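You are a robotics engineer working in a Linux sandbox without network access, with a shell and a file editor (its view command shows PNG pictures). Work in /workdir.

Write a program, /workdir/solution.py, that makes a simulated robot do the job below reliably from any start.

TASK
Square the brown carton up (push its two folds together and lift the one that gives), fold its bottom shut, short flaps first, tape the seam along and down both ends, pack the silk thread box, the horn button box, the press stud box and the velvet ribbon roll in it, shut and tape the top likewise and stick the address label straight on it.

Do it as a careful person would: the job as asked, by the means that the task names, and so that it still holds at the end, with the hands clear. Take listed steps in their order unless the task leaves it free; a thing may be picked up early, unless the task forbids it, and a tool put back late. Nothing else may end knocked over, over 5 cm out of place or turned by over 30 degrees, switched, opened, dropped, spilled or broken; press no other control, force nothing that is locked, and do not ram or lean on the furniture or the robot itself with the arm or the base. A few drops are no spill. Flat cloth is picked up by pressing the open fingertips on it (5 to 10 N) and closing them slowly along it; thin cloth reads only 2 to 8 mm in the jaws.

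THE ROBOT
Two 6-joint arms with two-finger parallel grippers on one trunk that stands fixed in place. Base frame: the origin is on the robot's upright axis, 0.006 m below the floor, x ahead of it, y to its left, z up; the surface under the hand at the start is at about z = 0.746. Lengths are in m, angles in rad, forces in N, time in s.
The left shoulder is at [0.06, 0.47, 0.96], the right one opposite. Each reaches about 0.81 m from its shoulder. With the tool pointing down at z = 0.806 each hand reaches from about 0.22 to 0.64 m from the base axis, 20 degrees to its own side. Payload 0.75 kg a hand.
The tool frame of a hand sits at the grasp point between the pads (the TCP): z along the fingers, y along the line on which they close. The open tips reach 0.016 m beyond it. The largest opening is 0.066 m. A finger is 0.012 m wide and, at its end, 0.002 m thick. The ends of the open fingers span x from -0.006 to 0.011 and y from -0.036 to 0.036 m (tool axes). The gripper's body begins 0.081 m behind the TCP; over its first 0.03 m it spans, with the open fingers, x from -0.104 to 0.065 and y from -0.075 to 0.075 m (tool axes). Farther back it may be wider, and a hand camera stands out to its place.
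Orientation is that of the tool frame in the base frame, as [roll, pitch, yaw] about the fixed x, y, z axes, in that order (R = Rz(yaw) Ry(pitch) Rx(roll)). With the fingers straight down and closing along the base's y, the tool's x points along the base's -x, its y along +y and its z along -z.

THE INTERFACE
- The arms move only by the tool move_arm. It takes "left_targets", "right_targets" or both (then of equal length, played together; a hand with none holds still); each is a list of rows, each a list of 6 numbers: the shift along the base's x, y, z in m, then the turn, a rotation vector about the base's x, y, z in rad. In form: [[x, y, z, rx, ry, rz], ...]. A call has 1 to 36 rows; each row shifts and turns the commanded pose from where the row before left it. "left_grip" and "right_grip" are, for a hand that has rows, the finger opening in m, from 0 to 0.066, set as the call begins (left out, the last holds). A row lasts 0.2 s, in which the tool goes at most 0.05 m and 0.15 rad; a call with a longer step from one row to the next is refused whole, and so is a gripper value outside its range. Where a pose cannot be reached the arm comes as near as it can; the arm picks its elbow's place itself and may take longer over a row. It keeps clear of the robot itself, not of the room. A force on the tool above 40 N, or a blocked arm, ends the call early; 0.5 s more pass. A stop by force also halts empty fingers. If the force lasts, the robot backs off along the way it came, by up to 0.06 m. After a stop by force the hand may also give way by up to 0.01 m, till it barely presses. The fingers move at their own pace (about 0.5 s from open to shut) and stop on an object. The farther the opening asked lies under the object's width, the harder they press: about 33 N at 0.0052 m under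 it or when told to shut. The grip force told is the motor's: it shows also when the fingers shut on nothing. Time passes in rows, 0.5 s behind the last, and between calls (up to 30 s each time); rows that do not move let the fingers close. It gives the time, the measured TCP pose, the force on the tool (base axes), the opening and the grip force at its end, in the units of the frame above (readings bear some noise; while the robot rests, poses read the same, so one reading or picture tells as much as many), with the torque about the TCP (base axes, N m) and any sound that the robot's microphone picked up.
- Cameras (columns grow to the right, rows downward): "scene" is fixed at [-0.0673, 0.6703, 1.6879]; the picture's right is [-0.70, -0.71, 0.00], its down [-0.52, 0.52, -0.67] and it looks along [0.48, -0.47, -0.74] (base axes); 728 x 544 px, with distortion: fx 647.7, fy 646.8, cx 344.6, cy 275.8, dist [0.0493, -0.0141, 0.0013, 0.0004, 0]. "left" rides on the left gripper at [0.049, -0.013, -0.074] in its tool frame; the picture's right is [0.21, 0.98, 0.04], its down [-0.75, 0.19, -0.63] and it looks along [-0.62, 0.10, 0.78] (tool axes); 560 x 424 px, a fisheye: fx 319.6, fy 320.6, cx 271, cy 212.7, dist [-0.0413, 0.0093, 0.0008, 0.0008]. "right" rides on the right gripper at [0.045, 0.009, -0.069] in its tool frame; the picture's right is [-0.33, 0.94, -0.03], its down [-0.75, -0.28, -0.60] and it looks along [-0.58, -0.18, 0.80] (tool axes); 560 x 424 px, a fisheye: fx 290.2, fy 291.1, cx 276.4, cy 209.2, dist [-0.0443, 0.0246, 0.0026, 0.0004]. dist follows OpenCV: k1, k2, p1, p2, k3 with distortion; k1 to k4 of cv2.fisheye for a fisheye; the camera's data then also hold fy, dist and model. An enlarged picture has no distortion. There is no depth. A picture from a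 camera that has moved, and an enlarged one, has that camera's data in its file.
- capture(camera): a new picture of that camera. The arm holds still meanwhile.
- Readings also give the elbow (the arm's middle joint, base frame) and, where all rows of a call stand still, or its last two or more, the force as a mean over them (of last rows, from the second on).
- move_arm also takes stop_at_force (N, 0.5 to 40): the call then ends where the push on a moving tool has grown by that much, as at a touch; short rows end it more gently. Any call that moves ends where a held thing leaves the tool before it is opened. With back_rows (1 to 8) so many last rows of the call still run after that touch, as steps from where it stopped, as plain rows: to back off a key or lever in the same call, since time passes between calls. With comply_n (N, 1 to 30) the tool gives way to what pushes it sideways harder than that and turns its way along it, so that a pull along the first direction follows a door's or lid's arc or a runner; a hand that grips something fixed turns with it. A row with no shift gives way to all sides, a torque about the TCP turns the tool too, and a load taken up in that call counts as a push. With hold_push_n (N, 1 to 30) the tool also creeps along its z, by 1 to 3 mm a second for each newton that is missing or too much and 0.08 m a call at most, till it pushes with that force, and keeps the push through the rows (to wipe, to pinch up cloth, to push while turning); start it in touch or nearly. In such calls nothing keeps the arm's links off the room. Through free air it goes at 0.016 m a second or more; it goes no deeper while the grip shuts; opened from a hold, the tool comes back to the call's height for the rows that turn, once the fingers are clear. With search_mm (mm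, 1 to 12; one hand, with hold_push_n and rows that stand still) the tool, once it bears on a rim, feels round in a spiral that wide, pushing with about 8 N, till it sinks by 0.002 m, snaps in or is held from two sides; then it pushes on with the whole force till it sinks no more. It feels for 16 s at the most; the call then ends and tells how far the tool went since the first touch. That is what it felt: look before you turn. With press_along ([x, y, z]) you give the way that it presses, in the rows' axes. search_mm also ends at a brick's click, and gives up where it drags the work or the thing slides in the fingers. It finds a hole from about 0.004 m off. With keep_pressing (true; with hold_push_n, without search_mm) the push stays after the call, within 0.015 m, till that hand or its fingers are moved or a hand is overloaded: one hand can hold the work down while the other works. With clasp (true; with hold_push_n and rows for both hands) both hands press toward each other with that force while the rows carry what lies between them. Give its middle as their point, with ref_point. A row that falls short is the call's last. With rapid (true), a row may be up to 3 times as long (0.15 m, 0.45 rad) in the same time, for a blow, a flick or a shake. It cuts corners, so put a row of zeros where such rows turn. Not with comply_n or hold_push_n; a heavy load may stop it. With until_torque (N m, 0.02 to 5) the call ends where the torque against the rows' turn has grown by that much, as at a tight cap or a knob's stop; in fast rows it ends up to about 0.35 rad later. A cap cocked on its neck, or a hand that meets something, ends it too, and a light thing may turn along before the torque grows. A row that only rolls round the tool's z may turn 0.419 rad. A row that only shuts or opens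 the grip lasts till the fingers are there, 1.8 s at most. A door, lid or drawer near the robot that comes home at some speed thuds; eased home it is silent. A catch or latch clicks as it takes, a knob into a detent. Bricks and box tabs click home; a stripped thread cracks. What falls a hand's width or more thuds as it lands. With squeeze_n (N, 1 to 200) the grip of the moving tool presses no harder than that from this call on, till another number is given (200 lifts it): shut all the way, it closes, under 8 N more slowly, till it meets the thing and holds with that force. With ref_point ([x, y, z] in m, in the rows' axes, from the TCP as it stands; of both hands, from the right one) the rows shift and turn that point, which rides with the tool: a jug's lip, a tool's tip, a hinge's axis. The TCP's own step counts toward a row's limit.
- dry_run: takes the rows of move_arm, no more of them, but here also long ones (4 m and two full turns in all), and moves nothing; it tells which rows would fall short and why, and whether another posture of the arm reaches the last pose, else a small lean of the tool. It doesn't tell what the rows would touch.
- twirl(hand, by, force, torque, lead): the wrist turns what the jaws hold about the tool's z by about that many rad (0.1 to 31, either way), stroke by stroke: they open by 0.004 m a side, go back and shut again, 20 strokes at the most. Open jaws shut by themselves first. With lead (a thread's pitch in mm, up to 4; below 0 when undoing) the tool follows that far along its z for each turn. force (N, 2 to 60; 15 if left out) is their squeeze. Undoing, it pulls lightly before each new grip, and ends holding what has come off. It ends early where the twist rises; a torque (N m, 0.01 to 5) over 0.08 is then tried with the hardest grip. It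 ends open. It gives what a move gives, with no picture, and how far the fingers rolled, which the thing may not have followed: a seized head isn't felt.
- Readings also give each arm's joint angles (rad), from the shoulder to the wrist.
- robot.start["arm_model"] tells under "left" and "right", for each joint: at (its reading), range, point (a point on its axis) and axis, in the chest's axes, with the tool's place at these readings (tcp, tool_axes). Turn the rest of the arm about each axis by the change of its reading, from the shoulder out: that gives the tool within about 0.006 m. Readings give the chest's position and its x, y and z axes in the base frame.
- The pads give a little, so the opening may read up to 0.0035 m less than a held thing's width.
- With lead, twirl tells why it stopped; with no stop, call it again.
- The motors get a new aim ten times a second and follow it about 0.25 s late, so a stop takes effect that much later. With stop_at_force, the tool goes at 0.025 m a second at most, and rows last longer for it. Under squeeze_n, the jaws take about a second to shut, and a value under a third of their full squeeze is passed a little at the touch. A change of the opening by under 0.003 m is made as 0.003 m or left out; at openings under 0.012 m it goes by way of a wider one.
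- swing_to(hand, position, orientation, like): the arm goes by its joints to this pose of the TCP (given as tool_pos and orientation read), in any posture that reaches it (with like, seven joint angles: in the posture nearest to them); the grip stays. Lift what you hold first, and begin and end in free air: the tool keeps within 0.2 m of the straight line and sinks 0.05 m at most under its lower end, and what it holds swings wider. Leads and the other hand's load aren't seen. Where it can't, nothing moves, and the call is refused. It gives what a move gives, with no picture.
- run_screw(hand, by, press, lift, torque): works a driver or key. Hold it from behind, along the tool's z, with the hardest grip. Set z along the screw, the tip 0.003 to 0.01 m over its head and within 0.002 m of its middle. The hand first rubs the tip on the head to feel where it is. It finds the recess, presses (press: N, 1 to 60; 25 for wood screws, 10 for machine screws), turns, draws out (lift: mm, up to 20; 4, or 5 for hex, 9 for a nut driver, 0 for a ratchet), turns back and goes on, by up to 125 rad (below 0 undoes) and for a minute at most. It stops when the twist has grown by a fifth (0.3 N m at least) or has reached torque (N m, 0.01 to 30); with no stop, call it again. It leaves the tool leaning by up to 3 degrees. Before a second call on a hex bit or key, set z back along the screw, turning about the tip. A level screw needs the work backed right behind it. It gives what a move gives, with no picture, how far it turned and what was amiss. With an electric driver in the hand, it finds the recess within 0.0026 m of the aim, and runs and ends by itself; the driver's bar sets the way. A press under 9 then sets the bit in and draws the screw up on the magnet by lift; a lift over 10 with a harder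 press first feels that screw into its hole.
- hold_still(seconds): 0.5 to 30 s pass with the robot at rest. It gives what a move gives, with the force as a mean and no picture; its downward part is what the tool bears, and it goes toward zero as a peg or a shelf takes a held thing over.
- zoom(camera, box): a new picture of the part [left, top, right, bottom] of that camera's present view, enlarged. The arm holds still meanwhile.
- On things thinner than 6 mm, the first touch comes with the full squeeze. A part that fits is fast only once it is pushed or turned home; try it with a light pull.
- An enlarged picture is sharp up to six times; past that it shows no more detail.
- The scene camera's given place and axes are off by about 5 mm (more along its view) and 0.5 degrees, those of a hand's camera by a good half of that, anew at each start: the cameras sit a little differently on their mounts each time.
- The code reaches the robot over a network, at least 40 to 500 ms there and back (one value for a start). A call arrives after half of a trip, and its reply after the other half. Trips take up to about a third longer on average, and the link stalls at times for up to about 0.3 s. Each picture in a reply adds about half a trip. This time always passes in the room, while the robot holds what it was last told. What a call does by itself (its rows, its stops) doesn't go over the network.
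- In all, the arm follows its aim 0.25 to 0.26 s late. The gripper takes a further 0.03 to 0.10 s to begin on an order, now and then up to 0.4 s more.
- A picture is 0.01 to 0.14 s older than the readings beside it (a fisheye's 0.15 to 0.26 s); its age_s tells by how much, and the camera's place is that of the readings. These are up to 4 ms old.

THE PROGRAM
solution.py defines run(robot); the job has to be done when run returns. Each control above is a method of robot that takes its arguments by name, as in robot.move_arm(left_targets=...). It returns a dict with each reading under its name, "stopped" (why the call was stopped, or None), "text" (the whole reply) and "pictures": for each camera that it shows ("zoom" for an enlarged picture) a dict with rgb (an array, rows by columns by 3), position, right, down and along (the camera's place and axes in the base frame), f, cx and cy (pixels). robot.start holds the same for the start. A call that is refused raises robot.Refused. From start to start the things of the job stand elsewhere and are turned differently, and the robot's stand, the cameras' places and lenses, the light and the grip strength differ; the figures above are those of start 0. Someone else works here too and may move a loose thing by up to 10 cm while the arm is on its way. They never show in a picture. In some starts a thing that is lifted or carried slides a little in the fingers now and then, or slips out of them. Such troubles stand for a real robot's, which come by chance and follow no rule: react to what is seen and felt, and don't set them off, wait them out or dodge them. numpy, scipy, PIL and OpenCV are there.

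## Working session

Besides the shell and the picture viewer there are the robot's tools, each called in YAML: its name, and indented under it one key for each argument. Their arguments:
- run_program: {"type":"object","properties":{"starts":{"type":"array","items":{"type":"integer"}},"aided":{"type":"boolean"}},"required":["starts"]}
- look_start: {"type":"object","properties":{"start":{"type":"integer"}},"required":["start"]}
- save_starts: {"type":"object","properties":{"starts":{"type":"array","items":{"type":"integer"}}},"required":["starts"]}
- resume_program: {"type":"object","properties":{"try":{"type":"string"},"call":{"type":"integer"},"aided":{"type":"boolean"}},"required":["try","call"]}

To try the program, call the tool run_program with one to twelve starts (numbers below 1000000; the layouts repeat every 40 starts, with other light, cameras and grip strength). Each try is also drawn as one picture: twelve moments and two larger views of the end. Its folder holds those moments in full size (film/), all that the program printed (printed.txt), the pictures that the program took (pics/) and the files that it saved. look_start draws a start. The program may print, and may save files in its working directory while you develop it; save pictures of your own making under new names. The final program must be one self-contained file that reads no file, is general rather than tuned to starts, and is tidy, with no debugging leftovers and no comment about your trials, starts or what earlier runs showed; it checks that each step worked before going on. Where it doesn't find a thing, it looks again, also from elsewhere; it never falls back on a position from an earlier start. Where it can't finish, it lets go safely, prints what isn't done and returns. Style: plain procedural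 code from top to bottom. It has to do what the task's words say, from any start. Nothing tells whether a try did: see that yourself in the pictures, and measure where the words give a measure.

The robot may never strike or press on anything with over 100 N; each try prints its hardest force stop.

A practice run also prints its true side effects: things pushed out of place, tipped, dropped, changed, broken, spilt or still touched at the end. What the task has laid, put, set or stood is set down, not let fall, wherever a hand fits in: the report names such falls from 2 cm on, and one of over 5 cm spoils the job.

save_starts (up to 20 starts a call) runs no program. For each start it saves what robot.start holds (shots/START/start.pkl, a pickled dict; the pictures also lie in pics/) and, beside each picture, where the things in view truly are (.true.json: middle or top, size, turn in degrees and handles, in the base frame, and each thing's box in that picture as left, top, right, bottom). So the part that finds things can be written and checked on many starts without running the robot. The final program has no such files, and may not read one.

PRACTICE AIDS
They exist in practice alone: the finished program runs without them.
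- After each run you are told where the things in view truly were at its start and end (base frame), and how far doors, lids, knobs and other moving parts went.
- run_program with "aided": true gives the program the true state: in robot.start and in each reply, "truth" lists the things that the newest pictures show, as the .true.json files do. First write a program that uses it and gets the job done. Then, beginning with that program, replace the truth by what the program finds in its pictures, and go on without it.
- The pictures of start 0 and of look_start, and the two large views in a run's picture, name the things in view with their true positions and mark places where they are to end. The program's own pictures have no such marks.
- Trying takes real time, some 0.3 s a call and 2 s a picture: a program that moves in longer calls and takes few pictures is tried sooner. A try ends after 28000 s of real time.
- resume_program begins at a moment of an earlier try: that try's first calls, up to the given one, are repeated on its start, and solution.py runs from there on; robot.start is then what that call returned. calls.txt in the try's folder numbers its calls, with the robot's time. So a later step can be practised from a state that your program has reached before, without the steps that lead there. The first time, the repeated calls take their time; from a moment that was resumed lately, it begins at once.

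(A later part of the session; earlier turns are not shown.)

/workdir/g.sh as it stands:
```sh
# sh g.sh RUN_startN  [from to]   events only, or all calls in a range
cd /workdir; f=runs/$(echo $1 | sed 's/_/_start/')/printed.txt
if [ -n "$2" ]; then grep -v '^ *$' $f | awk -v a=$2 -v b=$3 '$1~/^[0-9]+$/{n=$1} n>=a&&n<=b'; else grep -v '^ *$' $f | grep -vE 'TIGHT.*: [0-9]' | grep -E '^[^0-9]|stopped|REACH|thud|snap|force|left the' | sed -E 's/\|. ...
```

```bash
cd /workdir && sed -n 1,480p src/5_job.py
```

```text
# ---------------------------------------------------------------- picking and putting

def is_shut():
    """Whether the long flaps lie down. If so, all four are taken to lie flat, as the tape's edges mislead the cameras."""
    if min(S["flaps"][::2]) > 63:
        note_flaps(dict.fromkeys(range(4), 90))
    return min(S["flaps"][::2]) > 63


def see_carton():
    rest("right", "left")
    find_carton(*SIDES)


def dragging(p, m, places):
    """The poses of a hand that goes along with the carton from the first of its places through the others."""
    o, k = places[0]
    return [(c + axes @ k.T @ (p - o), axes @ k.T @ m) for c, axes in places]


def slide(spot, places):
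    """Press the right hand's open fingertips on a spot of the carton, and drag it through places and,
    as it lags, a little beyond."""
    def ways():
        for tilt, roll in product((10, 25, 40, -5), (0, 180)):
            way = dragging(spot, tool(tilt, heading_of(spot - SHOULDER["right"]), roll), places)
            (p, m), by = way[-1], way[-1][0] - spot
            beyond = p + by * 0.01 / max(0.01, np.linalg.norm(by)), rot(0.3 * rotvec(m @ way[0][1].T)) @ m
            pressed = [(np.r_[p[:2], pushing("right", p, m, -Z * 8)[0][2]], m) for p, m in (*way, beyond)]
            yield [(spot + Z * 0.03, way[0][1]), *pressed, (p + Z * 0.03, m)]

    way = choose("slide the carton", ways(), lambda way: margin("right", way, 0.066, touch=("board",), skip=CARTON))
    travel("right", way, 0.066)
    settle("right")
    move(right=way[1:], step=0.008, turn=0.04)


def tow(places):
    """Take the open carton by a flap, and drag it through places."""
    def ways():
        for i, *option in product((2, 3, 1, 0), (0, 0.04, -0.04), (0, 25, -25, 50, -50), (1, -1)):
            start, at, *_ = pinch_way(i, option, 0)
            yield [start, *dragging(*at, places)], FLAPS[i]

    way, _ = choose("drag the carton", ways(), lambda both: min(postures("right", both[0])[0], margin("right", both[0][:2], 0.036, skip=both[1:])))
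    pinch({"right": way})
    move(right=way[2:], step=0.008, turn=0.04)
    release({"right": way})


def centre_carton():
    """Find the standing carton, and bring it back to the work place if it has strayed."""
    for _ in range(3):
        see_carton()
        (c, k), (goal, axes) = S["carton"], S["place"]
        if np.linalg.norm((c - goal)[:2]) < 0.03 and abs(heading_of(k[:, 0] @ axes)) < 8:
            return
        places = [(c, k), (np.r_[goal[:2], c[2]], axes)]
        if is_shut():
            slide(c + Z * LID, places)
        elif min(S["flaps"]) < 40:
            tow(places)
        else:
            return
        note_carton(*places[-1], S["flaps"], S["shear"])
    see_carton()


def nip(side):
    """Shut the jaws on a flap."""
    if grip(side, 0.0, squeeze_n=200) < 0.0008:
        raise Trouble("a flap was missed")


def grasps(name, most=90):
    """Poses in which to take one of the goods, the upright ones first; most limits their lean."""
    c, k, half = S["room"][name][0]
    turns = range(0, 360, 30) if np.isclose(half[0], half[1]) else (0, 180)
    leans = sorted((abs(pitch) + 2 * abs(bank), pitch, bank) for pitch, bank in product(range(-50, 51, 10), range(-24, 25, 8)))
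    for (_, pitch, bank), turn in product([lean for lean in leans if lean[0] <= most], turns):
        m = k @ spin(Z, turn) @ spin(X, bank) @ spin(Y, 180 + pitch)
        yield c + k[:, 2] * (half[2] - 0.007) + m[:, 2] * (0.007 + half[1] * math.sin(abs(bank) * DEG) / 2), m


def in_jaws(name, at):
    """The block of one of the goods once the jaws have squared it to themselves."""
    c, k, half = S["room"][name][0]
    across = at[1][:, 1]
    along = unit(np.cross(across, k[:, 2]))
    return c, np.column_stack([along, across, np.cross(along, across)]), half


def from_above(p, m):
    return [(p - m[:, 2] * 0.03 + Z * 0.04, m), (p - m[:, 2] * 0.03, m), (p, m)]


def grasp_margin(side, name, at):
    way = from_above(*at)
    lifted = [(c + p - at[0], k, half) for c, k, half in S["room"].get(name, []) for p, _ in way]
    return min(margin(side, way, 0.066, touch=("board", name)), apart(lifted, blocks_but("board", "walls", "feeder", *GOODS)))


def handy(side, name, most=90):
    return any(grasp_margin(side, name, at) > 0.008 for at in grasps(name, most))


def lowered(side, spot, m):
    """The pose, with these tool axes, in which what the hand holds comes down on a spot."""
    c, k, half = S["held"][side][0]
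    return spot + Z * (np.abs((m @ k)[2]) @ half) - m @ c, m


def pick(side, name):
    """Take one of the goods, looking at it again from just above."""
    rest(other(side))
    for _ in range(4):
        at = choose(f"take the {name}", grasps(name), lambda at: grasp_margin(side, name, at), 0.008, -0.005)
        travel(side, from_above(*at), 0.066)
        before = S["room"][name][0]
        find_good(name, side)
        c, _, half = S["room"][name][0]
        if np.linalg.norm(c - before[0]) > 0.015:
            continue
        at = min(grasps(name), key=lambda new: np.abs(new[1] - at[1]).sum())
        travel(side, from_above(*at))
        go(side, *from_above(*at)[1])
        settle(side)
        go(side, *at, step=0.008)
        if abs(grip(side, 0.0, squeeze_n=12) - 2 * half[1]) < 0.008:
            hold(side, name, [in_jaws(name, at)], at)
            del S["room"][name]
            return move(**{side: from_above(*at)[1::-1]}, step=0.012)
        grip(side, 0.066)
        go(side, *from_above(*at)[0])
    raise Trouble(f"the {name} can't be gripped")


def let_go(side, name):
    """Open the jaws a little, and note that what they held now stands under them."""
    c, k, half = moved(S["held"][side], *pose(side))[0]
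    hold(side)
    S["room"][name] = [(ground(c) + Z * half[2], spin(Z, heading_of(k[:, 0])), half)]
    grip(side, min(0.066, width(side) + 0.012))


def free_places(name, half, spots, tests):
    """The spots and axes where one of the goods would lie free and pass a test, those for the earlier tests first."""
    for suits, spot, turn in product(tests, spots, range(0, 180, 30)):
        room = S["room"]
        S["room"] = {**room, name: [(spot + Z * half[2], spin(Z, turn), half)]}
        fits = apart(S["room"][name], blocks_but(name, "board")) > 0.02 and suits()
        S["room"] = room
        if fits:
            yield spot, spin(Z, turn)


def set_down(side, name, spots, *tests):
    """Put what a hand holds on the first of these spots where it passes a test."""
    _, axes, half = S["held"][side][0]
    leans = sorted(product(range(-20, 21, 10), repeat=2), key=np.linalg.norm)[:21]
    options = (lowered(side, spot, k @ spin(Z, back) @ spin(X, bank) @ spin(Y, pitch) @ axes.T)
               for spot, k in free_places(name, half, spots, tests) for (pitch, bank), back in product(leans, (0, 180)))
    p, m = choose(f"set the {name} down", options, lambda at: grasp_margin(side, name, at), 0.008)
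    travel(side, [(p + Z * 0.05, m), (p, m)])
    go(side, p - Z * 0.002, step=0.01)
    let_go(side, name)
    move(**{side: from_above(p, m)[1::-1]}, step=0.015)


def board_spots(cost, step=0.02):
    """Places all over the board and on the table by its left end, the cheapest first."""
    o, b = S["board"]
    return sorted((ground(o + b @ [x, y, 0]) for x, y in product(np.arange(-0.145, 0.15, step), [*np.arange(-0.385, 0.4, step), 0.49])), key=cost)


def hand_over(side, name):
    """Bring one of the goods to where the other hand can take it; others that take up that place are moved first."""
    def reach(good):
        return np.linalg.norm((S["room"][good][0][0] - SHOULDER["right"])[:2])

    spots = board_spots(lambda p: max(np.linalg.norm(p - SHOULDER[side]) - 0.03, np.linalg.norm(p - SHOULDER[other(side)])))[:250]
    tests = [lambda most=most: handy(other(side), name, most) and handy(side, name, most) for most in (16, 36)]
    for good in sorted(set(GOODS) & set(S["room"]) - {name}, key=reach):
        if not any(free_places(name, S["room"][name][0][2], spots, tests)) and handy("left", good):
            move_aside(good, lambda: reach(good) > 0.73, lambda: reach(good) > 0.66, lambda: True)
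    pick(side, name)
    set_down(side, name, spots, *tests)


def move_aside(name, *tests):
    """Put one of the goods where it is not in the way."""
    if not handy("left", name):
        hand_over("right", name)
    was = S["room"][name][0][0]
    pick("left", name)
    set_down("left", name, board_spots(lambda p: np.linalg.norm(p - was) + 0.8 * np.linalg.norm(p - SHOULDER["left"])), *tests)


# ---------------------------------------------------------------- squaring up

def fold_shifts(angle, front):
    """How far the left and the right fold have moved once the carton is opened to an angle
    and its lower long wall is raised to another."""
    end, front = (angle - front) * DEG, front * DEG
    return (np.array([0, 0, 0.21 * math.sin(front)]),
            np.array([0, 0.36 - 0.21 * math.cos(front) - 0.15 * math.cos(end), 0.15 * math.sin(end) - 0.0055]))


def left_fold_way(flat, option):
    """The left hand's poses: over its fold, beside it, on the board, pushing, lifted, and leaning away."""
    o, k = flat
    x, tilt, away, turn, roll = option
    return [(o + k @ [x, y, z], k @ tool(lean, -90 + turn, roll)) for y, z, lean in (
        (0.04, 0.09, tilt), (0.016, 0.02, tilt), (0.016, 0, tilt), (-0.008, 0, tilt), (-0.004, 0.2, tilt),
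        (0.04, 0.13, away - 6), (0.03, 0.05, away))]


def left_fold_margin(flat, option, skip=()):
    return margin("left", left_fold_way(flat, option), touch=("board", "walls"), skip=skip)


def left_fold_options(tilt):
    return [(x, tilt, away, turn, roll) for turn, x, roll, away in product((0, 15, -15, 30), (-0.025, 0, -0.04, 0.025), (180, 0), (44, 39, 34))]


def right_fold_ways(o, k):
    """Ways for the right hand: over its fold, on the board, and lifting."""
    for tilt, turn, x, roll in product((25, 20, 30), (0, -15, 15, -30), (-0.025, -0.04), (180, 0)):
        lifted = [Y * 0.016 + fold_shifts(*angles)[1] for angles in ((60, 10), (137, 66))]
        yield [(o + k @ (by + [x, -0.378, 0]), k @ tool(tilt, 90 + turn, roll)) for by in (Z * 0.09, Z * 0, *lifted)]


def right_fold_margin(way):
    return margin("right", way, touch=("board",), skip=("walls", *GOODS))


def opened(o, k):
    """The middle and axes of the flat carton once it is squared up."""
    return o + k @ [0, -HALF[1], HALF[0] + CARD / 2], k @ spin(Y, -90)


def standing_ways(c, k, shear, place):
    """Ways for the right hand to the lying carton's upper bottom flap, and with it to over a place."""
    goal, goal_axes = place
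    turn = rotvec(goal_axes @ k.T)
    p = c + k @ [HALF[0] * math.cos(shear * DEG), 0, HINGE[0] + FLAP - 0.02]
    for pitch, yaw, sign in product((9, 18), (0, 15, 30, -15, 8, 22, 38), (1, -1)):
        z = k @ spin(X, yaw) @ spin(Y, pitch) @ -Z
        m = frame(z, sign * np.cross(z, Z))
        way = [(p - z * 0.045, m), (p, m)]
        for part in np.linspace(0, 1, 10):
            turned = rot(turn * part)
            middle = c + (goal - goal_axes[:, 1] * 0.03 - c) * part
            middle[2] = S["board"][0][2] + np.abs(turned @ k)[2] @ tube_block(c, k)[2] + 0.03
            way.append((middle + turned @ (p - c), turned @ frame(z * [1, 1, 0], m[:, 0])))
        over, m = way[-1]
        yield way + [(over + goal_axes[:, 1] * 0.03 + Z * 0.005, spin(goal_axes[:, 1], -12) @ m)]


def standing_margin(way):
    return margin("right", way, 0.04, skip=("walls",))


def beside_place(aside, turn=0):
    return S["place"][0] - S["board"][1][:, 1] * aside, S["place"][1] @ spin(Z, turn)


def flat_place():
    """Where the flat carton lies, if it can be squared up there; else the nearest place where it can with some to spare.
    Also gives the left hand's tilt: the more it tilts, the higher it meets the fold and the harder it has to push."""
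    def suits(*flat):
        return (apart([block(*flat, (-126, -362, 0), (126, 0, 150))], STAND + S["room"]["feeder"] + S["room"]["gun"]) > 0.015
                and any(left_fold_margin(flat, option, GOODS) > 0.008 for option in left_fold_options(tilt))
                and any(right_fold_margin(way) > 0.005 for way in right_fold_ways(*flat))
                and any(standing_margin(way) > 0.003 for way in standing_ways(*opened(*flat), 0, beside_place(aside))))

    o, b = S["board"]
    places = [(o + b @ [x, y, 0], b @ spin(Z, turn)) for x, y, turn in
              product(np.arange(-0.12, 0.05, 0.015), np.arange(0.12, 0.35, 0.015), (0, 8, -8, 16))]
    places.sort(key=lambda at: np.linalg.norm(at[0] - S["flat"][0]) + 0.1 * np.linalg.norm(at[1] - S["flat"][1]))
    for tilt, spare, aside in ((23, 12, 0), (26, 12, 0), (30, 12, 0), (26, 12, 0.06), (26, 12, 0.12), (30, 6, 0.06), (30, 0, 0.06)):
        if suits(*S["flat"]):
            return S["flat"], tilt
        for p, k in places:
            if all(suits(p + k @ by * spare / 1000, k) for by in (X - Y, Y, -X, 0 * X)):
                return (p, k), tilt
    raise Trouble("there is no place to square the carton up")


def flat_way(goal):
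    """Places of the flat carton on its way to a goal. It passes the feeder on the near side."""
    (o, k), x = S["flat"], S["board"][1][:, 0]
    return [(o, k), (o + x * min((goal[0] - o) @ x, 0), goal[1]), goal]


def make_room(goal, tilt):
    """Move goods that are in the way of the flat carton, of the left hand at its fold, or of the work place."""
    def in_way(option):
        return [name for name in GOODS if left_fold_margin(goal, option, set(GOODS) - {name}) < 0.006]

    def off_way(name, gap=0.035):
        return apart(S["room"][name], [tube_block(*S["place"])]) > gap and apart(S["room"][name], [flat_block(*at) for at in way]) > 0.012

    way = flat_way(goal) if goal is not S["flat"] else []
    option = min((option for option in left_fold_options(tilt) if left_fold_margin(goal, option, GOODS) > 0.008), key=lambda option: len(in_way(option)))
    hand = arm_blocks("left", posture("left", *left_fold_way(goal, option)[2]), 0)
    for name in GOODS:
        if name in in_way(option) or not off_way(name):
            move_aside(name, lambda: off_way(name, 0.06) and apart(S["room"][name], hand) > 0.02
                       and left_fold_margin(goal, option, set(S["room"]) - {name}) > 0.008)


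def square_up():
    """Push the two folds together, lift the right one and crease the walls beyond square.
    The fingertips have to meet the folds halfway up: the left ones do so from the board, the right ones from just above it."""
    o, k = flat = S["flat"]
    y = k[:, 1]
    option = choose("reach the left fold", left_fold_options(S["tilt"]), lambda option: left_fold_margin(flat, option), 0.01)
    ways = {"left": left_fold_way(flat, option),
            "right": choose("reach the right fold", right_fold_ways(o, k), right_fold_margin, 0.01)}
    (left, left_axes), (right, right_axes), away = ways["left"][2], ways["right"][1], ways["left"][-1]
    for side in SIDES:
        travel(side, ways[side], 0.0)
    (find_lying if S["lifted"] else find_flat)()
    if np.linalg.norm(S["flat"][0] - o) > 0.008 or np.linalg.norm(aim("right")[0] - right) > 0.1:
        raise Trouble("the flat carton has been moved")
    move([(left + Z * 0.02, left_axes)], [(right + Z * 0.02, right_axes)])
    move([(left - Z * 0.005, left_axes)], [(right - Z * 0.001, right_axes)], step=0.004)
    left[2], floor = pose("left")[0][2] - 0.003, pose("right")[0][2]
    line = unit((left - right) * [1, 1, 0])
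    lean = rotvec(away[1] @ left_axes.T)

    def span():
        return np.linalg.norm(pose("left")[0] - pose("right")[0])

    def level(side, p, m, force):
        return np.r_[pushing(side, p, m, force)[0][:2], p[2]], m

    def push(*stages, step=0.006):
        """Go through stages of opening angle, angle of the lower wall, force, shift to the left and lean of the left hand."""
        fine = [stage for a, b in zip(stages, stages[1:]) for stage in np.linspace(a, b, 7)[1:]]
        move([level("left", left + y * (by - 0.012) + k @ fold_shifts(a, front)[0], rot(lean * part) @ left_axes, -line * min(force, 7))
              for a, front, force, by, part in fine],
             [level("right", right + y * (by + 0.012) + k @ fold_shifts(a, front)[1], right_axes, line * force)
              for a, front, force, by, _ in fine], step=step)

    for force, up in ((12, 0.004), (18, 0.004), (23, 0.004), (28, 0.0055), (32, 0.003)):
        right[2] = floor + up
        move([(left, left_axes)], [(right + y * 0.004, right_axes)], step=0.004)
        settle("right", within=0.001)
        push((2, 0, 0, 0, 0), (2, 0, force, 0, 0), step=0.004)
        flat_span = span()
        push((2, 0, force, 0, 0), (6, 0, force, 0, 0), (14, 0, min(force, 18), 0, 0), (30, 0, 10, 0, 0))
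        if span() < flat_span - 0.007:
            break
        push((30, 0, 10, 0, 0), (2, 0, 10, 0, 0))
    else:
        push((2, 0, 10, 0, 0), (2, 0, -6, 0, 0))
        raise Trouble("neither fold gives")
    S["lifted"], S["room"]["walls"] = True, [tube_block(*opened(o, k))]
    push((30, 0, 8, 0, 0), (66, 14, 4, 0, 0))
    push((66, 14, 4, 0, 0), (100, 36, 4, 0, 0), (137, 66, 4, 0, 0), step=0.012)
    wait(10)
    push((137, 66, 4, 0, 0), (126, 54, 4, 0.036, 0), (114, 38, 3, 0.026, 0.7), (104, 14, 2, 0, 1), step=0.012)
    go("left", *away, step=0.005)
    shift("right", -y * 0.04, step=0.005)
    move([(away[0] + Z * 0.06 + y * 0.02, away[1])], [(aim("right")[0] + Z * 0.05 - y * 0.03, right_axes)])


def work_place():
    """Where the carton is to stand: on the board, clear of gun and feeder, and handy for both arms."""
    o, b = S["board"]
    for spot in board_spots(lambda p: np.linalg.norm((p[:2] - [0.39, -0.175]) * [1.2, 1]), 0.01):
        c = spot + Z * (HINGE[0] + FLAP)
        ray = c - SHOULDER["right"]
        k = spin(Z, heading_of(ray) + np.interp(np.linalg.norm(ray[:2]), [0.4, 0.45, 0.48], [0, -7, -11]))
        if ((c - o) @ b)[0] > -0.1 and apart([tube_block(c, k)], S["room"]["gun"] + S["room"]["feeder"] + S["room"]["label"]) > 0.075:
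            return c, k
    raise Trouble("there is no place for the carton")


def stand_up(c, k, shear):
    """Take the lying carton by its upper bottom flap and stand it on its top flaps, at the work place or near it.
    A short drag over the board at the end pulls it square."""
    S["room"]["walls"] = [tube_block(c, k)]
    places = (beside_place(aside, turn) for aside, turn in product((0, 0.03, 0.06, 0.09, 0.12), (0, -12, 12)))
    way, place = choose("stand the carton up", ((way, place) for place in places for way in standing_ways(c, k, shear, place)),
                        lambda both: standing_margin(both[0]), 0.004)
    travel("right", way, 0.04)
    settle("right")
    go("right", *way[1], step=0.01)
    nip("right")
    hold("right", "carton")
    move(right=way[2:-1], step=0.012)
    settle("right")
    hold("right")
    note_carton(*place, [0] * 4)
    shift("right", -Z * 0.04, step=0.006)
    shift("right", place[1][:, 1] * 0.03, step=0.005)
    grip("right", 0.036)
    go("right", *way[-1])


# ---------------------------------------------------------------- flaps

def sweep(i, goal):
    return np.linspace(S["flaps"][i] + (-22 if goal > 0 else 38), goal, 9)


def push_way(i, option, goal, reach):
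    """The poses in which a fingertip comes down beside a flap and pushes it in to an angle."""
    c, k = S["carton"]
    offset, m = option
    points = []
    for angle in sweep(i, goal):
        hinge, axes = flap_frame(c, k, i, angle)
        radius = np.interp(angle * np.sign(goal), [-55, -35, 20, 80], [0.072, 0.06, 0.06, reach])
        points.append(hinge + axes @ [0.005 * np.sign(goal), 0, radius] + offset)
    return [(p, m) for p in (np.r_[points[0][:2], c[2] + LID + FLAP + 0.025], *points)]


def push_margin(side, i, option, goal, reach, **options):
    flap = [[flap_block(*S["carton"], i, sorted((a, goal, S["flaps"][i]))[1])] for a in (S["flaps"][i], *sweep(i, goal))]
    return margin(side, push_way(i, option, goal, reach), near=flap, skip=FLAPS[i:i + 1], **options)


def slanting(headings, offset=(0, 0)):
    k = S["carton"][1]
    return [(k[:, :2] @ offset, k @ tool(tilt, heading, roll)) for tilt, heading, roll in
            product((35, 45, 25, 55, 65, 15, 75), headings, (0, 180, 90, -90))]


def upright():
    k = S["carton"][1]
    return [(k[:, 0] * across, k @ spin(Y, pitch) @ spin(X, bank) @ frame(-Z, sign * X)) for bank, pitch, across, sign in
            product((0, 10, -10, 20), (10, -10, 20, -20, 0), (-0.03, -0.015, -0.045, 0, 0.02, 0.035), (1, -1))]


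def way_back(way):
    return way[-2:3:-2] + way[:1]


def push_flap(side, i, options, goal, reach):
    """Push a flap to an angle while the other hand holds the carton, and stay there. Gives the way back."""
    option = choose(f"push the {FLAPS[i]}", options, lambda option: push_margin(
        side, i, option, goal, reach, touch=() if i % 2 else CARTON, beside=resting(other(side))))
    way = push_way(i, option, goal, reach)
    travel(side, way, 0.0)
    move(**{side: way[1:]}, step=0.012)
    return way_back(way)


def bend_short_flaps(goal):
    """Push both short flaps at once, so that the carton stays where it is."""
    index = {"left": 1, "right": 3}

    def way(side, option):
        return push_way(index[side], option, goal, 0.045)

    plan = choose_pair("bend the short flaps", {"left": slanting((-90, -110, -70, -130, -50)), "right": slanting((90, 70, 110, 50))}, way,
                       lambda side, option: push_margin(side, index[side], option, goal, 0.045, touch=CARTON if goal > 0 else ()))
    ways = {side: way(side, plan[side]) for side in SIDES}
    for side in SIDES[::-1]:
        travel(side, ways[side], 0.0)
    move(**{side: ways[side][1:2] for side in SIDES})
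    move(**{side: ways[side][2:] for side in SIDES})
    wait(6)
    move(**{side: way_back(ways[side]) for side in SIDES})
    note_flaps({i: 0.53 * goal for i in index.values()})


def pinch_way(i, option, goal):
    """The poses in which a hand comes to a flap's edge, takes it by its faces and turns it to an angle."""
    along, pitch, sign = option
    poses = []
    for angle in np.linspace(S["flaps"][i], goal, 9):
        hinge, axes = flap_frame(*S["carton"], i, angle)
        z = axes @ spin(X, -pitch) @ -Z
```

```bash
cd /workdir && sh g.sh 116_65 150 200
```

```text
152 L[374 -25 846] e[-1 1 0] F[1 -1 3] 
153 R[347 -443 845] e[1 0 0] F[1 1 3] 
 flat q0.80/199 [-1,-3,1] 
158 L[373 -51 775] e[0 -1 0] F[-5 9 2] R[345 -444 776] e[-1 -1 0] F[1 -1 2] 
159 L[374 -53 758] e[1 -3 7] F[-5 9 8] R[345 -444 760] e[-1 -1 5] F[-9 -3 24] 
160 L[373 -52 758] e[0 -2 3] F[7 -10 -3] R[346 -440 763] e[0 0 -1] F[3 -1 -6] 
161 R[345 -439 764] e[-1 0 0] F[3 -1 -6] 
162 L[377 -64 758] e[11 9 4] F[-7 23 8] R[349 -432 764] e[5 -11 0] 2d F[5 -16 -3] | W2 c[407,-176,759] y-94 t0 
163 L[365 -72 758] e[0 1 3] F[-6 8 4] R[348 -402 835] e[1 0 1] F[-2 0 -5] | W2 c[399,-183,759] y-90 t0 
164 L[367 -66 804] e[-1 2 -2] F[4 -6 -4] R[352 -365 878] e[1 -1 1] F[0 0 -6] | W2 c[398,-183,759] y-90 t0 
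165 L[369 -67 948] e[2 0 2] F[0 0 -4] R[362 -201 899] e[0 0 -1] F[-6 -5 1] 
167 L[371 -65 806] e[1 -1 1] F[-5 5 3] R[358 -273 910] e[1 0 1] F[7 4 -2] 
168 L[372 -36 803] e[-2 1 -2] F[5 -8 -5] 
169 R[356 -312 911] e[1 1 2] F[7 2 0] 
170 L[374 -15 865] e[-1 1 -1] F[6 -6 -4] R[355 -344 959] e[2 -1 0] F[0 0 -6] 
171 L[239 122 1213] e[-1 3 0] F[0 0 2] g65.9 
172 R[239 -309 1097] e[0 0 1] F[1 0 -6] g65.9 
177 L[296 15 1053] e[-1 3 -1] F[1 -1 4] g65.9 
178 R[291 -286 973] e[2 0 1] F[0 1 4] g65.9 
183 L[109 -72 1045] e[-1 0 1] F[1 14 -5] g65.9 
184 R[365 -380 1012] e[-1 1 -1] F[-7 1 -4] g65.9 
 lying q0.36/821 [0,208,-2] 89 
 TIGHT reach the left fold: 3 (0s)
189 L[369 24 847] e[-2 1 0] F[1 -1 3] g0.4 
190 R[378 -397 847] e[2 -2 0] F[2 1 3] 
 lying q0.46/172 [-3,146,-2] 89 
Trouble: the flat carton has been moved
196 R[377 -398 846] e[1 -2 -1] F[2 1 3] 
198 L[369 23 846] e[-2 1 -1] F[0 1 2] g0.4 
199 L[241 119 1212] e[1 0 -1] F[1 -2 -3] g65.9 
200 R[239 -310 1094] e[1 -1 -2] F[0 0 -6] g65.7 
```

View /workdir/runs/116_start65/film.png

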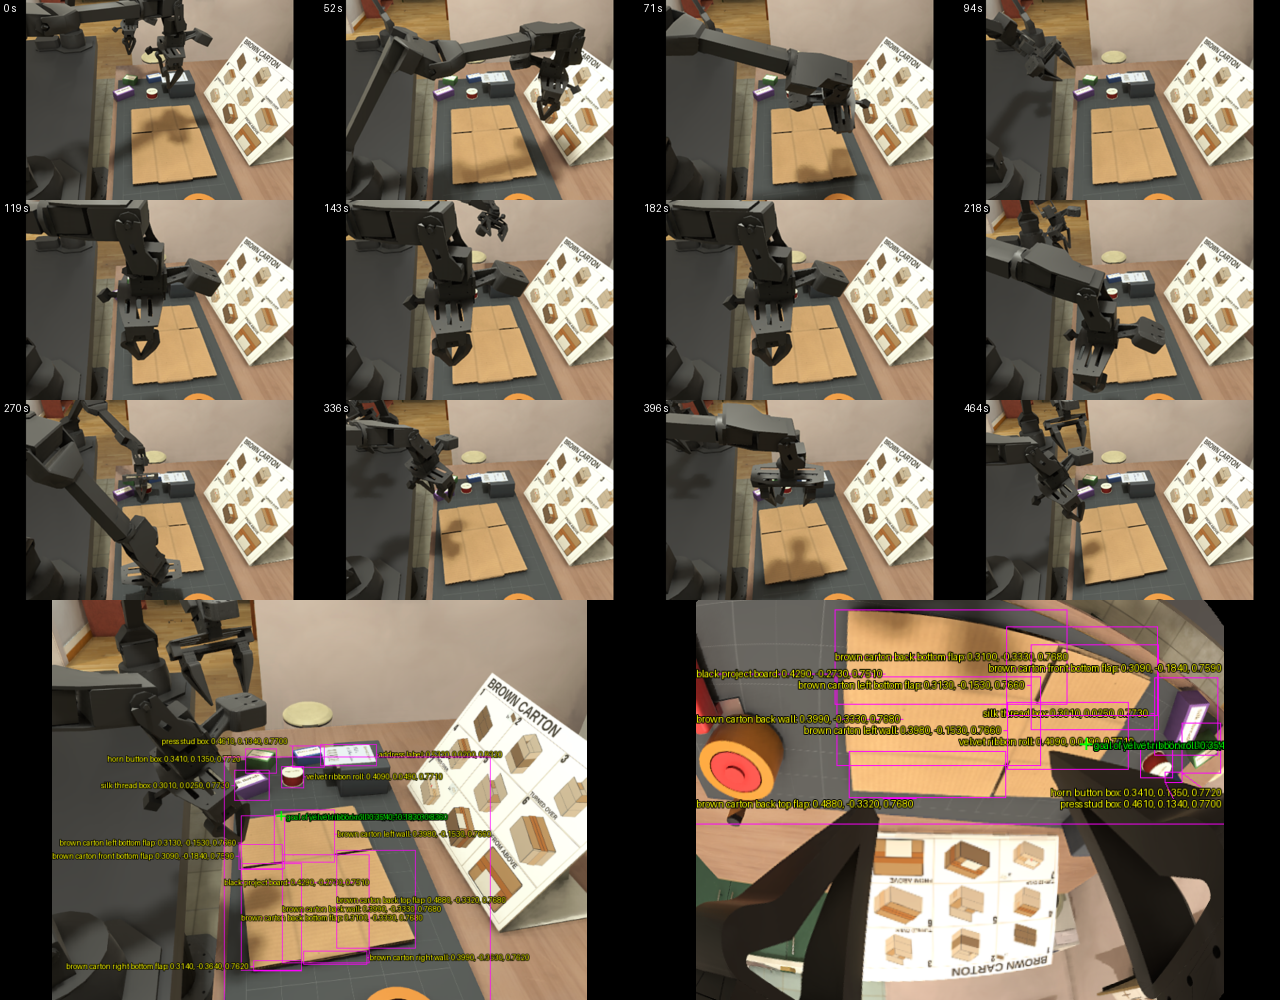

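```bash
cd /workdir && sed -n 480,860p src/5_job.py
```

```text
        z = axes @ spin(X, -pitch) @ -Z
        poses.append((hinge + axes @ [0, along, FLAP - 0.024], frame(z, sign * np.cross(z, axes[:, 0]))))
    return [drawn_back(*poses[0]), *poses]


def drawn_back(p, m, by=0.06):
    return p - m[:, 2] * by, m


def pinch(ways):
    """Take flaps by their faces, at the start of these ways."""
    for side in sorted(ways, reverse=True):
        travel(side, ways[side], 0.036)
    settle(*ways)
    move(**{side: way[1:2] for side, way in ways.items()}, step=0.012)
    for side in ways:
        nip(side)


def release(ways):
    """Let go of flaps at the end of these ways."""
    move(**{side: way[-1:] for side, way in ways.items()}, turn=0.07)
    for side in ways:
        grip(side, 0.02)
    move(**{side: [drawn_back(*way[-1])] for side, way in ways.items()}, step=0.015)


def crease(i):
    """Take a short flap by its faces and crease it inward."""
    options = product((60, 56, 52, 48, 44), product((0, 0.02, -0.02, 0.035, -0.035), (0, 10, -10, 20, -20), (1, -1)))
    goal, option = choose(f"crease the {FLAPS[i]}", options, lambda both: margin(
        "right", pinch_way(i, both[1], both[0]), 0.02, skip=FLAPS[i:i + 1]), 0.004)
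    way = pinch_way(i, option, goal)
    pinch({"right": way})
    move(right=way[2:], turn=0.07)
    wait(10)
    release({"right": pinch_way(i, option, 0.55 * goal)})
    note_flaps({i: 0.5 * goal})


def hold_seam():
    """Bring the far flap down beside the near one, and pin both with the open left hand."""
    c, k = S["carton"]
    hold_down(([(c + k @ [x, y - 0.0006 * abs(turn), LID + z], k @ tool(tilt, -90 + turn, roll))
                for x, z in ((0.032, 0.08), (0.028, 0.045), (0.008, 0.025), (0, 0))]
               for y, turn, tilt, roll in product((0.078, 0.085), (0, 12, -12, 24, -24), (35, 45, 55, 25), (0, 180))),
              0.066, resting("right"), 16)


def fold_shut():
    """Fold the short flaps in, then the long ones over them, and leave the left hand pressing on the seam.
    A long flap jams on short ones that stand up, so one of those is creased far in and the other held down
    till the first long flap lies over both."""
    option = choose("fold the far flap", product((0.083,), (70, 60, 80, 50), (1, -1)),
                    lambda option: margin("left", pinch_way(0, option, 60), 0.02, skip=FLAPS[:2], touch=("walls",)), 0.01)
    pinch({"left": pinch_way(0, option, 60)})
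    if min(S["flaps"][1::2]) < 80 or S["flaps"][0] < 25:
        back = push_flap("right", 1, upright(), 145, 0.038)
        wait(10)
        move(right=back)
        note_flaps({1: 82})
        back = push_flap("right", 3, slanting((90, 70, 110, 50), (-0.02, 0)), 105, 0.05)
        move(left=pinch_way(0, option, 60)[2:], turn=0.07)
        wait(5)
        move(left=pinch_way(0, option, 34)[-1:], turn=0.07)
        move(right=back)
    move(left=pinch_way(0, option, 34)[-1:], turn=0.07)
    note_flaps({0: 33, 1: 86, 3: 86})
    back = push_flap("right", 2, slanting((70, 45, 90, 20), (0, 0.033)), 105, 0.045)
    note_carton(S["carton"][0] + (pose("left")[0] - aim("left")[0]) * [1, 1, 0], S["carton"][1], [33, 90, 90, 90])
    release({"left": pinch_way(0, option, 34)})
    hold_seam()
    move(right=back[-1:])
    note_flaps({0: 90})


# ---------------------------------------------------------------- taping

def hold_down(ways, opening, beside, force):
    """Pin the carton with the left hand, by the first of these ways that is clear of the blocks beside.
    The fingers have to stand on edge: laid flat, their thin ends would dig into the card."""
    way = choose("hold the carton down", ways, lambda way: margin("left", way, opening, touch=CARTON, beside=beside))
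    travel("left", way, opening)
    settle("left")
    move(left=way[1:], step=0.008)
    pin("left", *way[-1], force)


def gun_way(gun, turn):
    """The poses in which the right hand comes down on the gun's handle. They keep the wrist from going straight."""
    g, k = gun
    return [(g + k @ HANDLE + Z * up, k @ spin(Z, turn) @ spin(X, turn / 2 + bank) @ GUN_GRASP)
            for up, bank in ((0.11, 8), (0.08, 8), (0.05, 6), (0.025, 3), (0, 0))]


def best_gun_way(gun):
    """The room that the bare hand has on its best way to the gun at a place, and that way."""
    held, S["held"]["right"] = S["held"]["right"], []
    ways = [(min(0.008, margin("right", way, 0.05, touch=("board",), skip=("gun",))), way)
            for way in (gun_way(gun, turn) for turn in (0, 3, 6, 9, 12))]
    S["held"]["right"] = held
    return max(ways, key=lambda both: both[0])


def gun_room(place):
    return apart(gun_blocks(*place), STAND + blocks_but("board", "gun"))


def gun_place(aside):
    """The nearest place where the gun lies free and can be taken, from one this far to the right of its first."""
    shifts = sorted(product(np.arange(-0.03, 0.1, 0.015), np.arange(-0.075, 0.05, 0.015), (0, 0.01, 0.02)), key=np.linalg.norm)
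    (o, b), (g, k) = S["board"], S["home"]
    places = ((g + k @ [x, y - aside, 0], k @ spin(Z, 800 * turn)) for x, y, turn in shifts)
    return choose("lay the tape gun down", (place for place in places if np.all(np.abs((place[0] - o) @ b)[:2] < BOARD - 0.02)),
                  lambda place: min(best_gun_way(place)[0], gun_room(place)), 0.008)


def gun_near(place, far, degrees):
    g, k = S["gun"]
    return np.linalg.norm(g - place[0]) < far and np.linalg.norm(rotvec(k @ place[1].T)) < degrees * DEG


def see_gun():
    watch("right", S["gun"][0], 0.36)
    find_gun()


def gun_stayed():
    """Look at the gun, and tell whether it lies where it was thought to."""
    before = S["gun"]
    find_gun()
    return gun_near(before, 0.015, 10)


def grip_handle():
    if abs(grip("right", 0.0, squeeze_n=200) - np.abs(S["gun"][1][2]) @ [0, 0.034, 0.022]) > 0.005:
        raise Trouble("the tape gun's handle was missed")


def gun_courses(goal):
    """Lists of places through which the gun can be led to a goal; it drops into the last by itself.
    One that has fallen on its edge or back is only taken clear, and rolled on toward its flat side."""
    g, k = S["gun"]
    heading, pitch, roll = Rotation.from_matrix(k).as_euler("ZYX", degrees=True)
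    short = heading_of(goal[1][:, 0] @ spin(Z, heading))

    def dragged(by, turn):
        return [(g + by * min(1, 1.5 * part), spin(Z, turn * part ** 1.5) @ k) for part in np.linspace(0, 1, 13)]

    if abs(roll) < 45:
        for turn in (short, short - math.copysign(360, short)):
            yield [*dragged(goal[0] - g, turn), goal]
        return
    for angle, turn, part in product((80, 72) if abs(roll) > 135 else (65, 55), (0, 25, -25, 50, -50, 80, -80, short), (0, 0.5, 1, 1.4)):
        places = dragged((goal[0] - g) * [part, part, 0], turn)[::2]
        hub = ground(put(HUB, *places[-1]))
        yield places + [resting_gun(hub, spin(Z, heading + turn) @ spin(Y, pitch * max(0, 1 - by / 40)) @ spin(X, roll - math.copysign(by, roll)))
                        for by in (*np.linspace(10, angle, 6), 90)]


def drag_gun(goal):
    """Take the gun's handle from above, and lead the gun toward a place."""
    def ways():
        g, k = S["gun"]
        for places, tilt, roll in product(gun_courses(goal), (0, -12, 12, -24, 24), (180, 0)):
            way = dragging(g + k @ [0.03 * abs(k[2, 2]) - 0.085, -0.017, 0.029] - Z * 0.009, tool(tilt, heading_of(k[:, 0]), roll), places[:-1])
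            clear = drawn_back(*way[-1])[0] + Z * 0.03, tool(tilt, heading_of(places[-1][1][:, 0]), roll)
            yield [drawn_back(*way[0], 0.09), *way, clear], places

    def best_way():
        return choose("drag the tape gun", ways(), lambda both: min(
            margin("right", both[0], 0.055, touch=("board",), skip=("gun",)),
            min(map(gun_room, both[1][2:])) - min(0.004, gun_room(S["gun"]), gun_room(goal)) + 0.004), 0.008)

    for _ in range(3):
        travel("right", best_way()[0], 0.055)
        if gun_stayed():
            break
    way, places = best_way()
    travel("right", way)
    settle("right")
    go("right", *way[1], step=0.012)
    grip_handle()
    move(right=way[2:-1], step=0.008, turn=0.06)
    grip("right", 0.055)
    note_lying_gun(*places[-1])
    go("right", *way[-1], step=0.01)
    find_gun()


def raising_way(place, at):
    """The poses in which the gun is tipped up on its nose, lifted and swung round. Held level, it would swivel in the jaws."""
    (g, k), (p, m) = place, at
    handy = SHOULDER["right"] + unit((p - SHOULDER["right"]) * [1, 1, 0]) * 0.37
    way = []
    for part in np.linspace(0, 1, 7)[1:]:
        tipped = spin(Z, 24 * part) @ spin(k[:, 1], 66 * part) @ m
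        hanging = max(np.abs(axes[2]) @ half - c[2] for c, axes, half in moved(S["held"]["right"], np.zeros(3), tipped))
        way.append((np.r_[(p + (handy - p) * part)[:2], g[2] + hanging + 0.01], tipped))
    p, m = way[-1]
    swings = ([(p + Z * lift - Y * aside, spin(Z, turn) @ m) for turn in np.linspace(0, 130, 7)]
              for aside, lift in product((0, 0.06, 0.12), (0.05, 0.1, 0.15, 0.2)))
    return way + choose("swing the tape gun", swings, lambda poses: margin("right", poses, 0.022, beside=resting("left")))


def take_gun():
    """Take the tape gun by its handle, after dragging it to where the hand has room for that, and bring it to the carton."""
    for _ in range(6):
        if best_gun_way(S["gun"])[0] < 0.002 or not gun_near(S["home"], 0.15, 35):
            drag_gun(gun_place(0.0))
            continue
        travel("right", best_gun_way(S["gun"])[1], 0.05)
        if gun_stayed() and best_gun_way(S["gun"])[0] > -0.001:
            break
    else:
        raise Trouble("the tape gun doesn't come within reach")
    way = best_gun_way(S["gun"])[1]
    move(right=way[1:3])
    settle("right")
    move(right=way[3:], step=0.008)
    grip_handle()
    note_gun(*gun_in_jaws(np.zeros(6)))
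    raising = raising_way(S["gun"], way[-1])
    move(right=raising[:6], step=0.006, turn=0.035)
    move(right=raising[6:], step=0.012)
    travel("right", taping_way(-45))
    slip = find_roller()
    if np.linalg.norm(slip[:3]) > 0.007 or np.linalg.norm(slip[3:]) > 22 * DEG:
        raise Trouble("the tape gun has slid in the jaws")


def put_gun_back(aside):
    """Lay the gun down, nose first, about this far to the right of its first place."""
    place = gun_place(aside)
    way = best_gun_way(place)[1]
    travel("right", raising_way(place, way[-1])[::-1])
    with suppress(Trouble):
        find_roller()
    lowering = raising_way(place, way[-1])[::-1]
    (p, m), (roller, axes) = way[-1], S["roller"]
    move(right=lowering[:8], step=0.012)
    move(right=[*lowering[8:], (p - m @ (roller + axes @ (HANDLE - ROLLER)), m)], step=0.006, turn=0.035)
    grip("right", 0.05)
    hold("right")
    note_lying_gun(*place)
    move(right=way[3::-1])


def roller_at(along, up, lean):
    """The hand's pose for the roller's middle at a place over the seam (mm), the handle trailing by lean."""
    c, k = S["carton"]
    offset, gun = S["roller"]
    m = k @ spin(X, lean) @ np.column_stack([-Z, -Y, -X]) @ gun.T
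    return c + k @ [0, along / 1000, LID + up / 1000] - m @ offset, m


def taping_way(lean):
    stops = [(-160, -30, 0), (-95, -46, 0), (-95, -8, 0), (-125, 30, 0), *((y, 1, 0) for y in range(-100, -20, 10)), (60, 1, -20),
             (130, 26, lean + 10), (138, 15, lean), (95, -50, lean), (100, -50, -25), (145, -50, -25), (145, 50, -25)]
    return [roller_at(*stop) for stop in stops]


def roll_on(*stops, step=0.006):
    """Lead the roller through stops; tells what was heard."""
    move(right=[roller_at(*stop) for stop in stops], step=step, turn=0.06)
    return str(S["reply"].get("heard") or "")


def roll_wall(end, first, last, lean):
    """Press the roller on an end wall till the tape is heard to take, and roll it on to another height.
    The gun gives way backward and downward, so the aim lies inside the wall and higher. Gives where it ends."""
    def pressed(depth):
        return end - np.sign(end) * depth, first + depth * (0.1 - 0.0055 * lean) + math.copysign(max(depth - 20, 0), last - first), lean

    roll_on(pressed(-14), step=0.01)
    settle("right")
    for depth in range(8, 45, 4):
        if "rip" in roll_on(pressed(depth)):
            along, up = pressed(max(depth, 16) + 9)[0], pressed(depth + 4)[1]
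            roll_on(pressed(depth + 4), (along, (3 * up + last) / 4, lean), (along, last, lean))
            return along
    raise Trouble("the tape doesn't take")


def tape():
    """Lay one strip up the right end, along the seam and down the left end, while the left hand holds the carton."""
    c, k = S["carton"]
    top = c + Z * LID
    end = (HALF[1] + CARD / 2 + ROLLER_RADIUS) * 1000
    lean = choose("tape the seam", (-62, -58, -55, -52, -48), lambda lean: margin("right", taping_way(lean)[-6:], 0.022, skip=CARTON), 0.008, -0.005)
    swept = [b for stop in ((-30, 12, 0), (20, 12, -10), (60, 12, -20), (110, 12, -30), (end, -40, lean))
             for q in postures("right", [roller_at(*stop)])[1] for b in arm_blocks("right", q, 0.022)]
    pin("left", *S["pinned"]["left"], 16)
    roll_wall(-end, -48 if S["packed"] else -42, -8, 0)
    roll_on((-end - 4, -4, 0), (-end - 4, 32, 0), (-94, 32, 0), step=0.01)
    roll_on((-94, 1, 0))
    roll_on((-30, 1, 0))
    unpin("left")
    hold_down(([(top + k @ [sign * 0.058, y, z], k @ tool(tilt, -90 - sign * turn, roll)) for z in (0.03, 0)]
               for y, sign, tilt, turn, roll in
               product((0.045, 0.07, 0.085), (1, -1), (40, 50, 60, 70), (45, 35, 60, 25), (180, 0))), 0.0, swept, 16)
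    roll_on((20, 1, -10), (60, 1, -20))
    roll_on((112, 2, -30))
    roll_on((end + 10, 26, lean + 10), (end + 18, 15, lean), step=0.01)
    along = roll_wall(end, -14, -48, lean)
    roll_on((along + 4, -48, -30))
    roll_on((end + 25, -48, -25), step=0.01)
    S["taped"] = True
    roll_on((end + 25, 50, -18), (0, 70, -10), (-end, 70, 0), step=0.02)
    unpin("left")


# ---------------------------------------------------------------- turning over and packing

def turning_way(option):
    """The right hand's poses to pinch the lower near flap, to roll the carton over and to let it down."""
    yaw, tilt = option
    c, k = S["carton"]
    floor = S["board"][0][2]
    middle, _, half = closed_block(c, k)
    spot = np.array([-HALF[0], 0.022 - HALF[1], -0.102])
    p, m = c + k @ spot, k @ tool(tilt, 90, 0)
    pinching = [(p - k[:, 1] * 0.05 + Z * 0.03, m), (p - k[:, 1] * 0.045, m), (p, m)]
    lowering = []
    for part in np.linspace(1, 0, 7):
        level = spin(Z, yaw * part) @ S["place"][1]
        edge = np.r_[S["place"][0][:2], floor - 0.005] + level[:, 1] * (HALF[1] - 0.012)
        lowering.append((edge + level @ spin(X, (tilt - 90) * part) @ (spot * [-1, 1, -1] + [0, -HALF[1], LID]),
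                         level @ tool(45 + 45 * part, 90, 180)))
    goal = lowering[0][0] - lowering[0][1] @ m.T @ (p - middle)
    rolling = []
    for part in np.linspace(0, 1, 13):
        heading = np.interp(part, [0, 1], [heading_of(m[:, 2]), heading_of(lowering[0][1][:, 2])])
        turned = tool(min(90, tilt + 60 * part), heading, 180 * part)
        centre = middle + (goal - middle) * part
        centre[2] = floor + np.abs((turned @ m.T @ k)[2]) @ half + 0.04
        rolling.append((centre + turned @ m.T @ (p - middle), turned))
    return pinching, rolling, lowering


def lifted_off(p, m):
    return p + Z * 0.06, tool(30, heading_of(m[:, 2]), 180)


def turning_margin(option):
    pinching, rolling, lowering = turning_way(option)
    bare = margin("right", [*pinching, *rolling, *lowering, lifted_off(*lowering[-1])], 0.02, skip=CARTON)
    hold("right", "carton", [closed_block(*S["carton"])], pinching[-1])
    laden = margin("right", rolling, skip=CARTON)
    hold("right")
    return min(bare, laden)


def turn_over():
    """Pinch the right end of the lower near flap while the left hand holds the carton, roll the carton over
    onto its left edge, and let it swivel down in the pinch."""
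    c, k = S["carton"]
    option = choose("turn the carton over", product((-15, -30, 0, -45), (55, 50, 45)), turning_margin, 0.008)
    pinching, rolling, lowering = turning_way(option)
    travel("right", pinching + rolling + lowering, 0.036)
    hold_down(([(c + k @ [-0.055, y, LID + z], k @ tool(*angles)) for z in (0.03, 0)] for y, *angles in
               product((0.03, 0.06, 0.08), (35, 45, 25, 55, 65, 15, 75), (-90, -110, -70, -130), (0, 180))), 0.0, resting("right"), 12)
    go("right", *pinching[1])
    settle("right")
    go("right", *pushing("right", *pinching[2], k[:, 1] * 5), step=0.008)
    if np.linalg.norm(pose("right")[0] - pinching[2][0]) > 0.012:
        go("right", *pinching[1], step=0.008)
        raise Trouble("the lower flap doesn't give way")
    nip("right")
    go("right", *pinching[2])
    with suppress(Trouble):
        find_carton()
    if (S["carton"][0] - c) @ k[:, 1] > 0.012:
        raise Trouble("the carton has slid away from the pinch")
    unpin("left")
    rest("left")
    hold("right", "carton")
    move(right=rolling + lowering[:1], step=0.015)
    hold("right")
    move(right=lowering, step=0.008)
    grip("right", 0.02)
```

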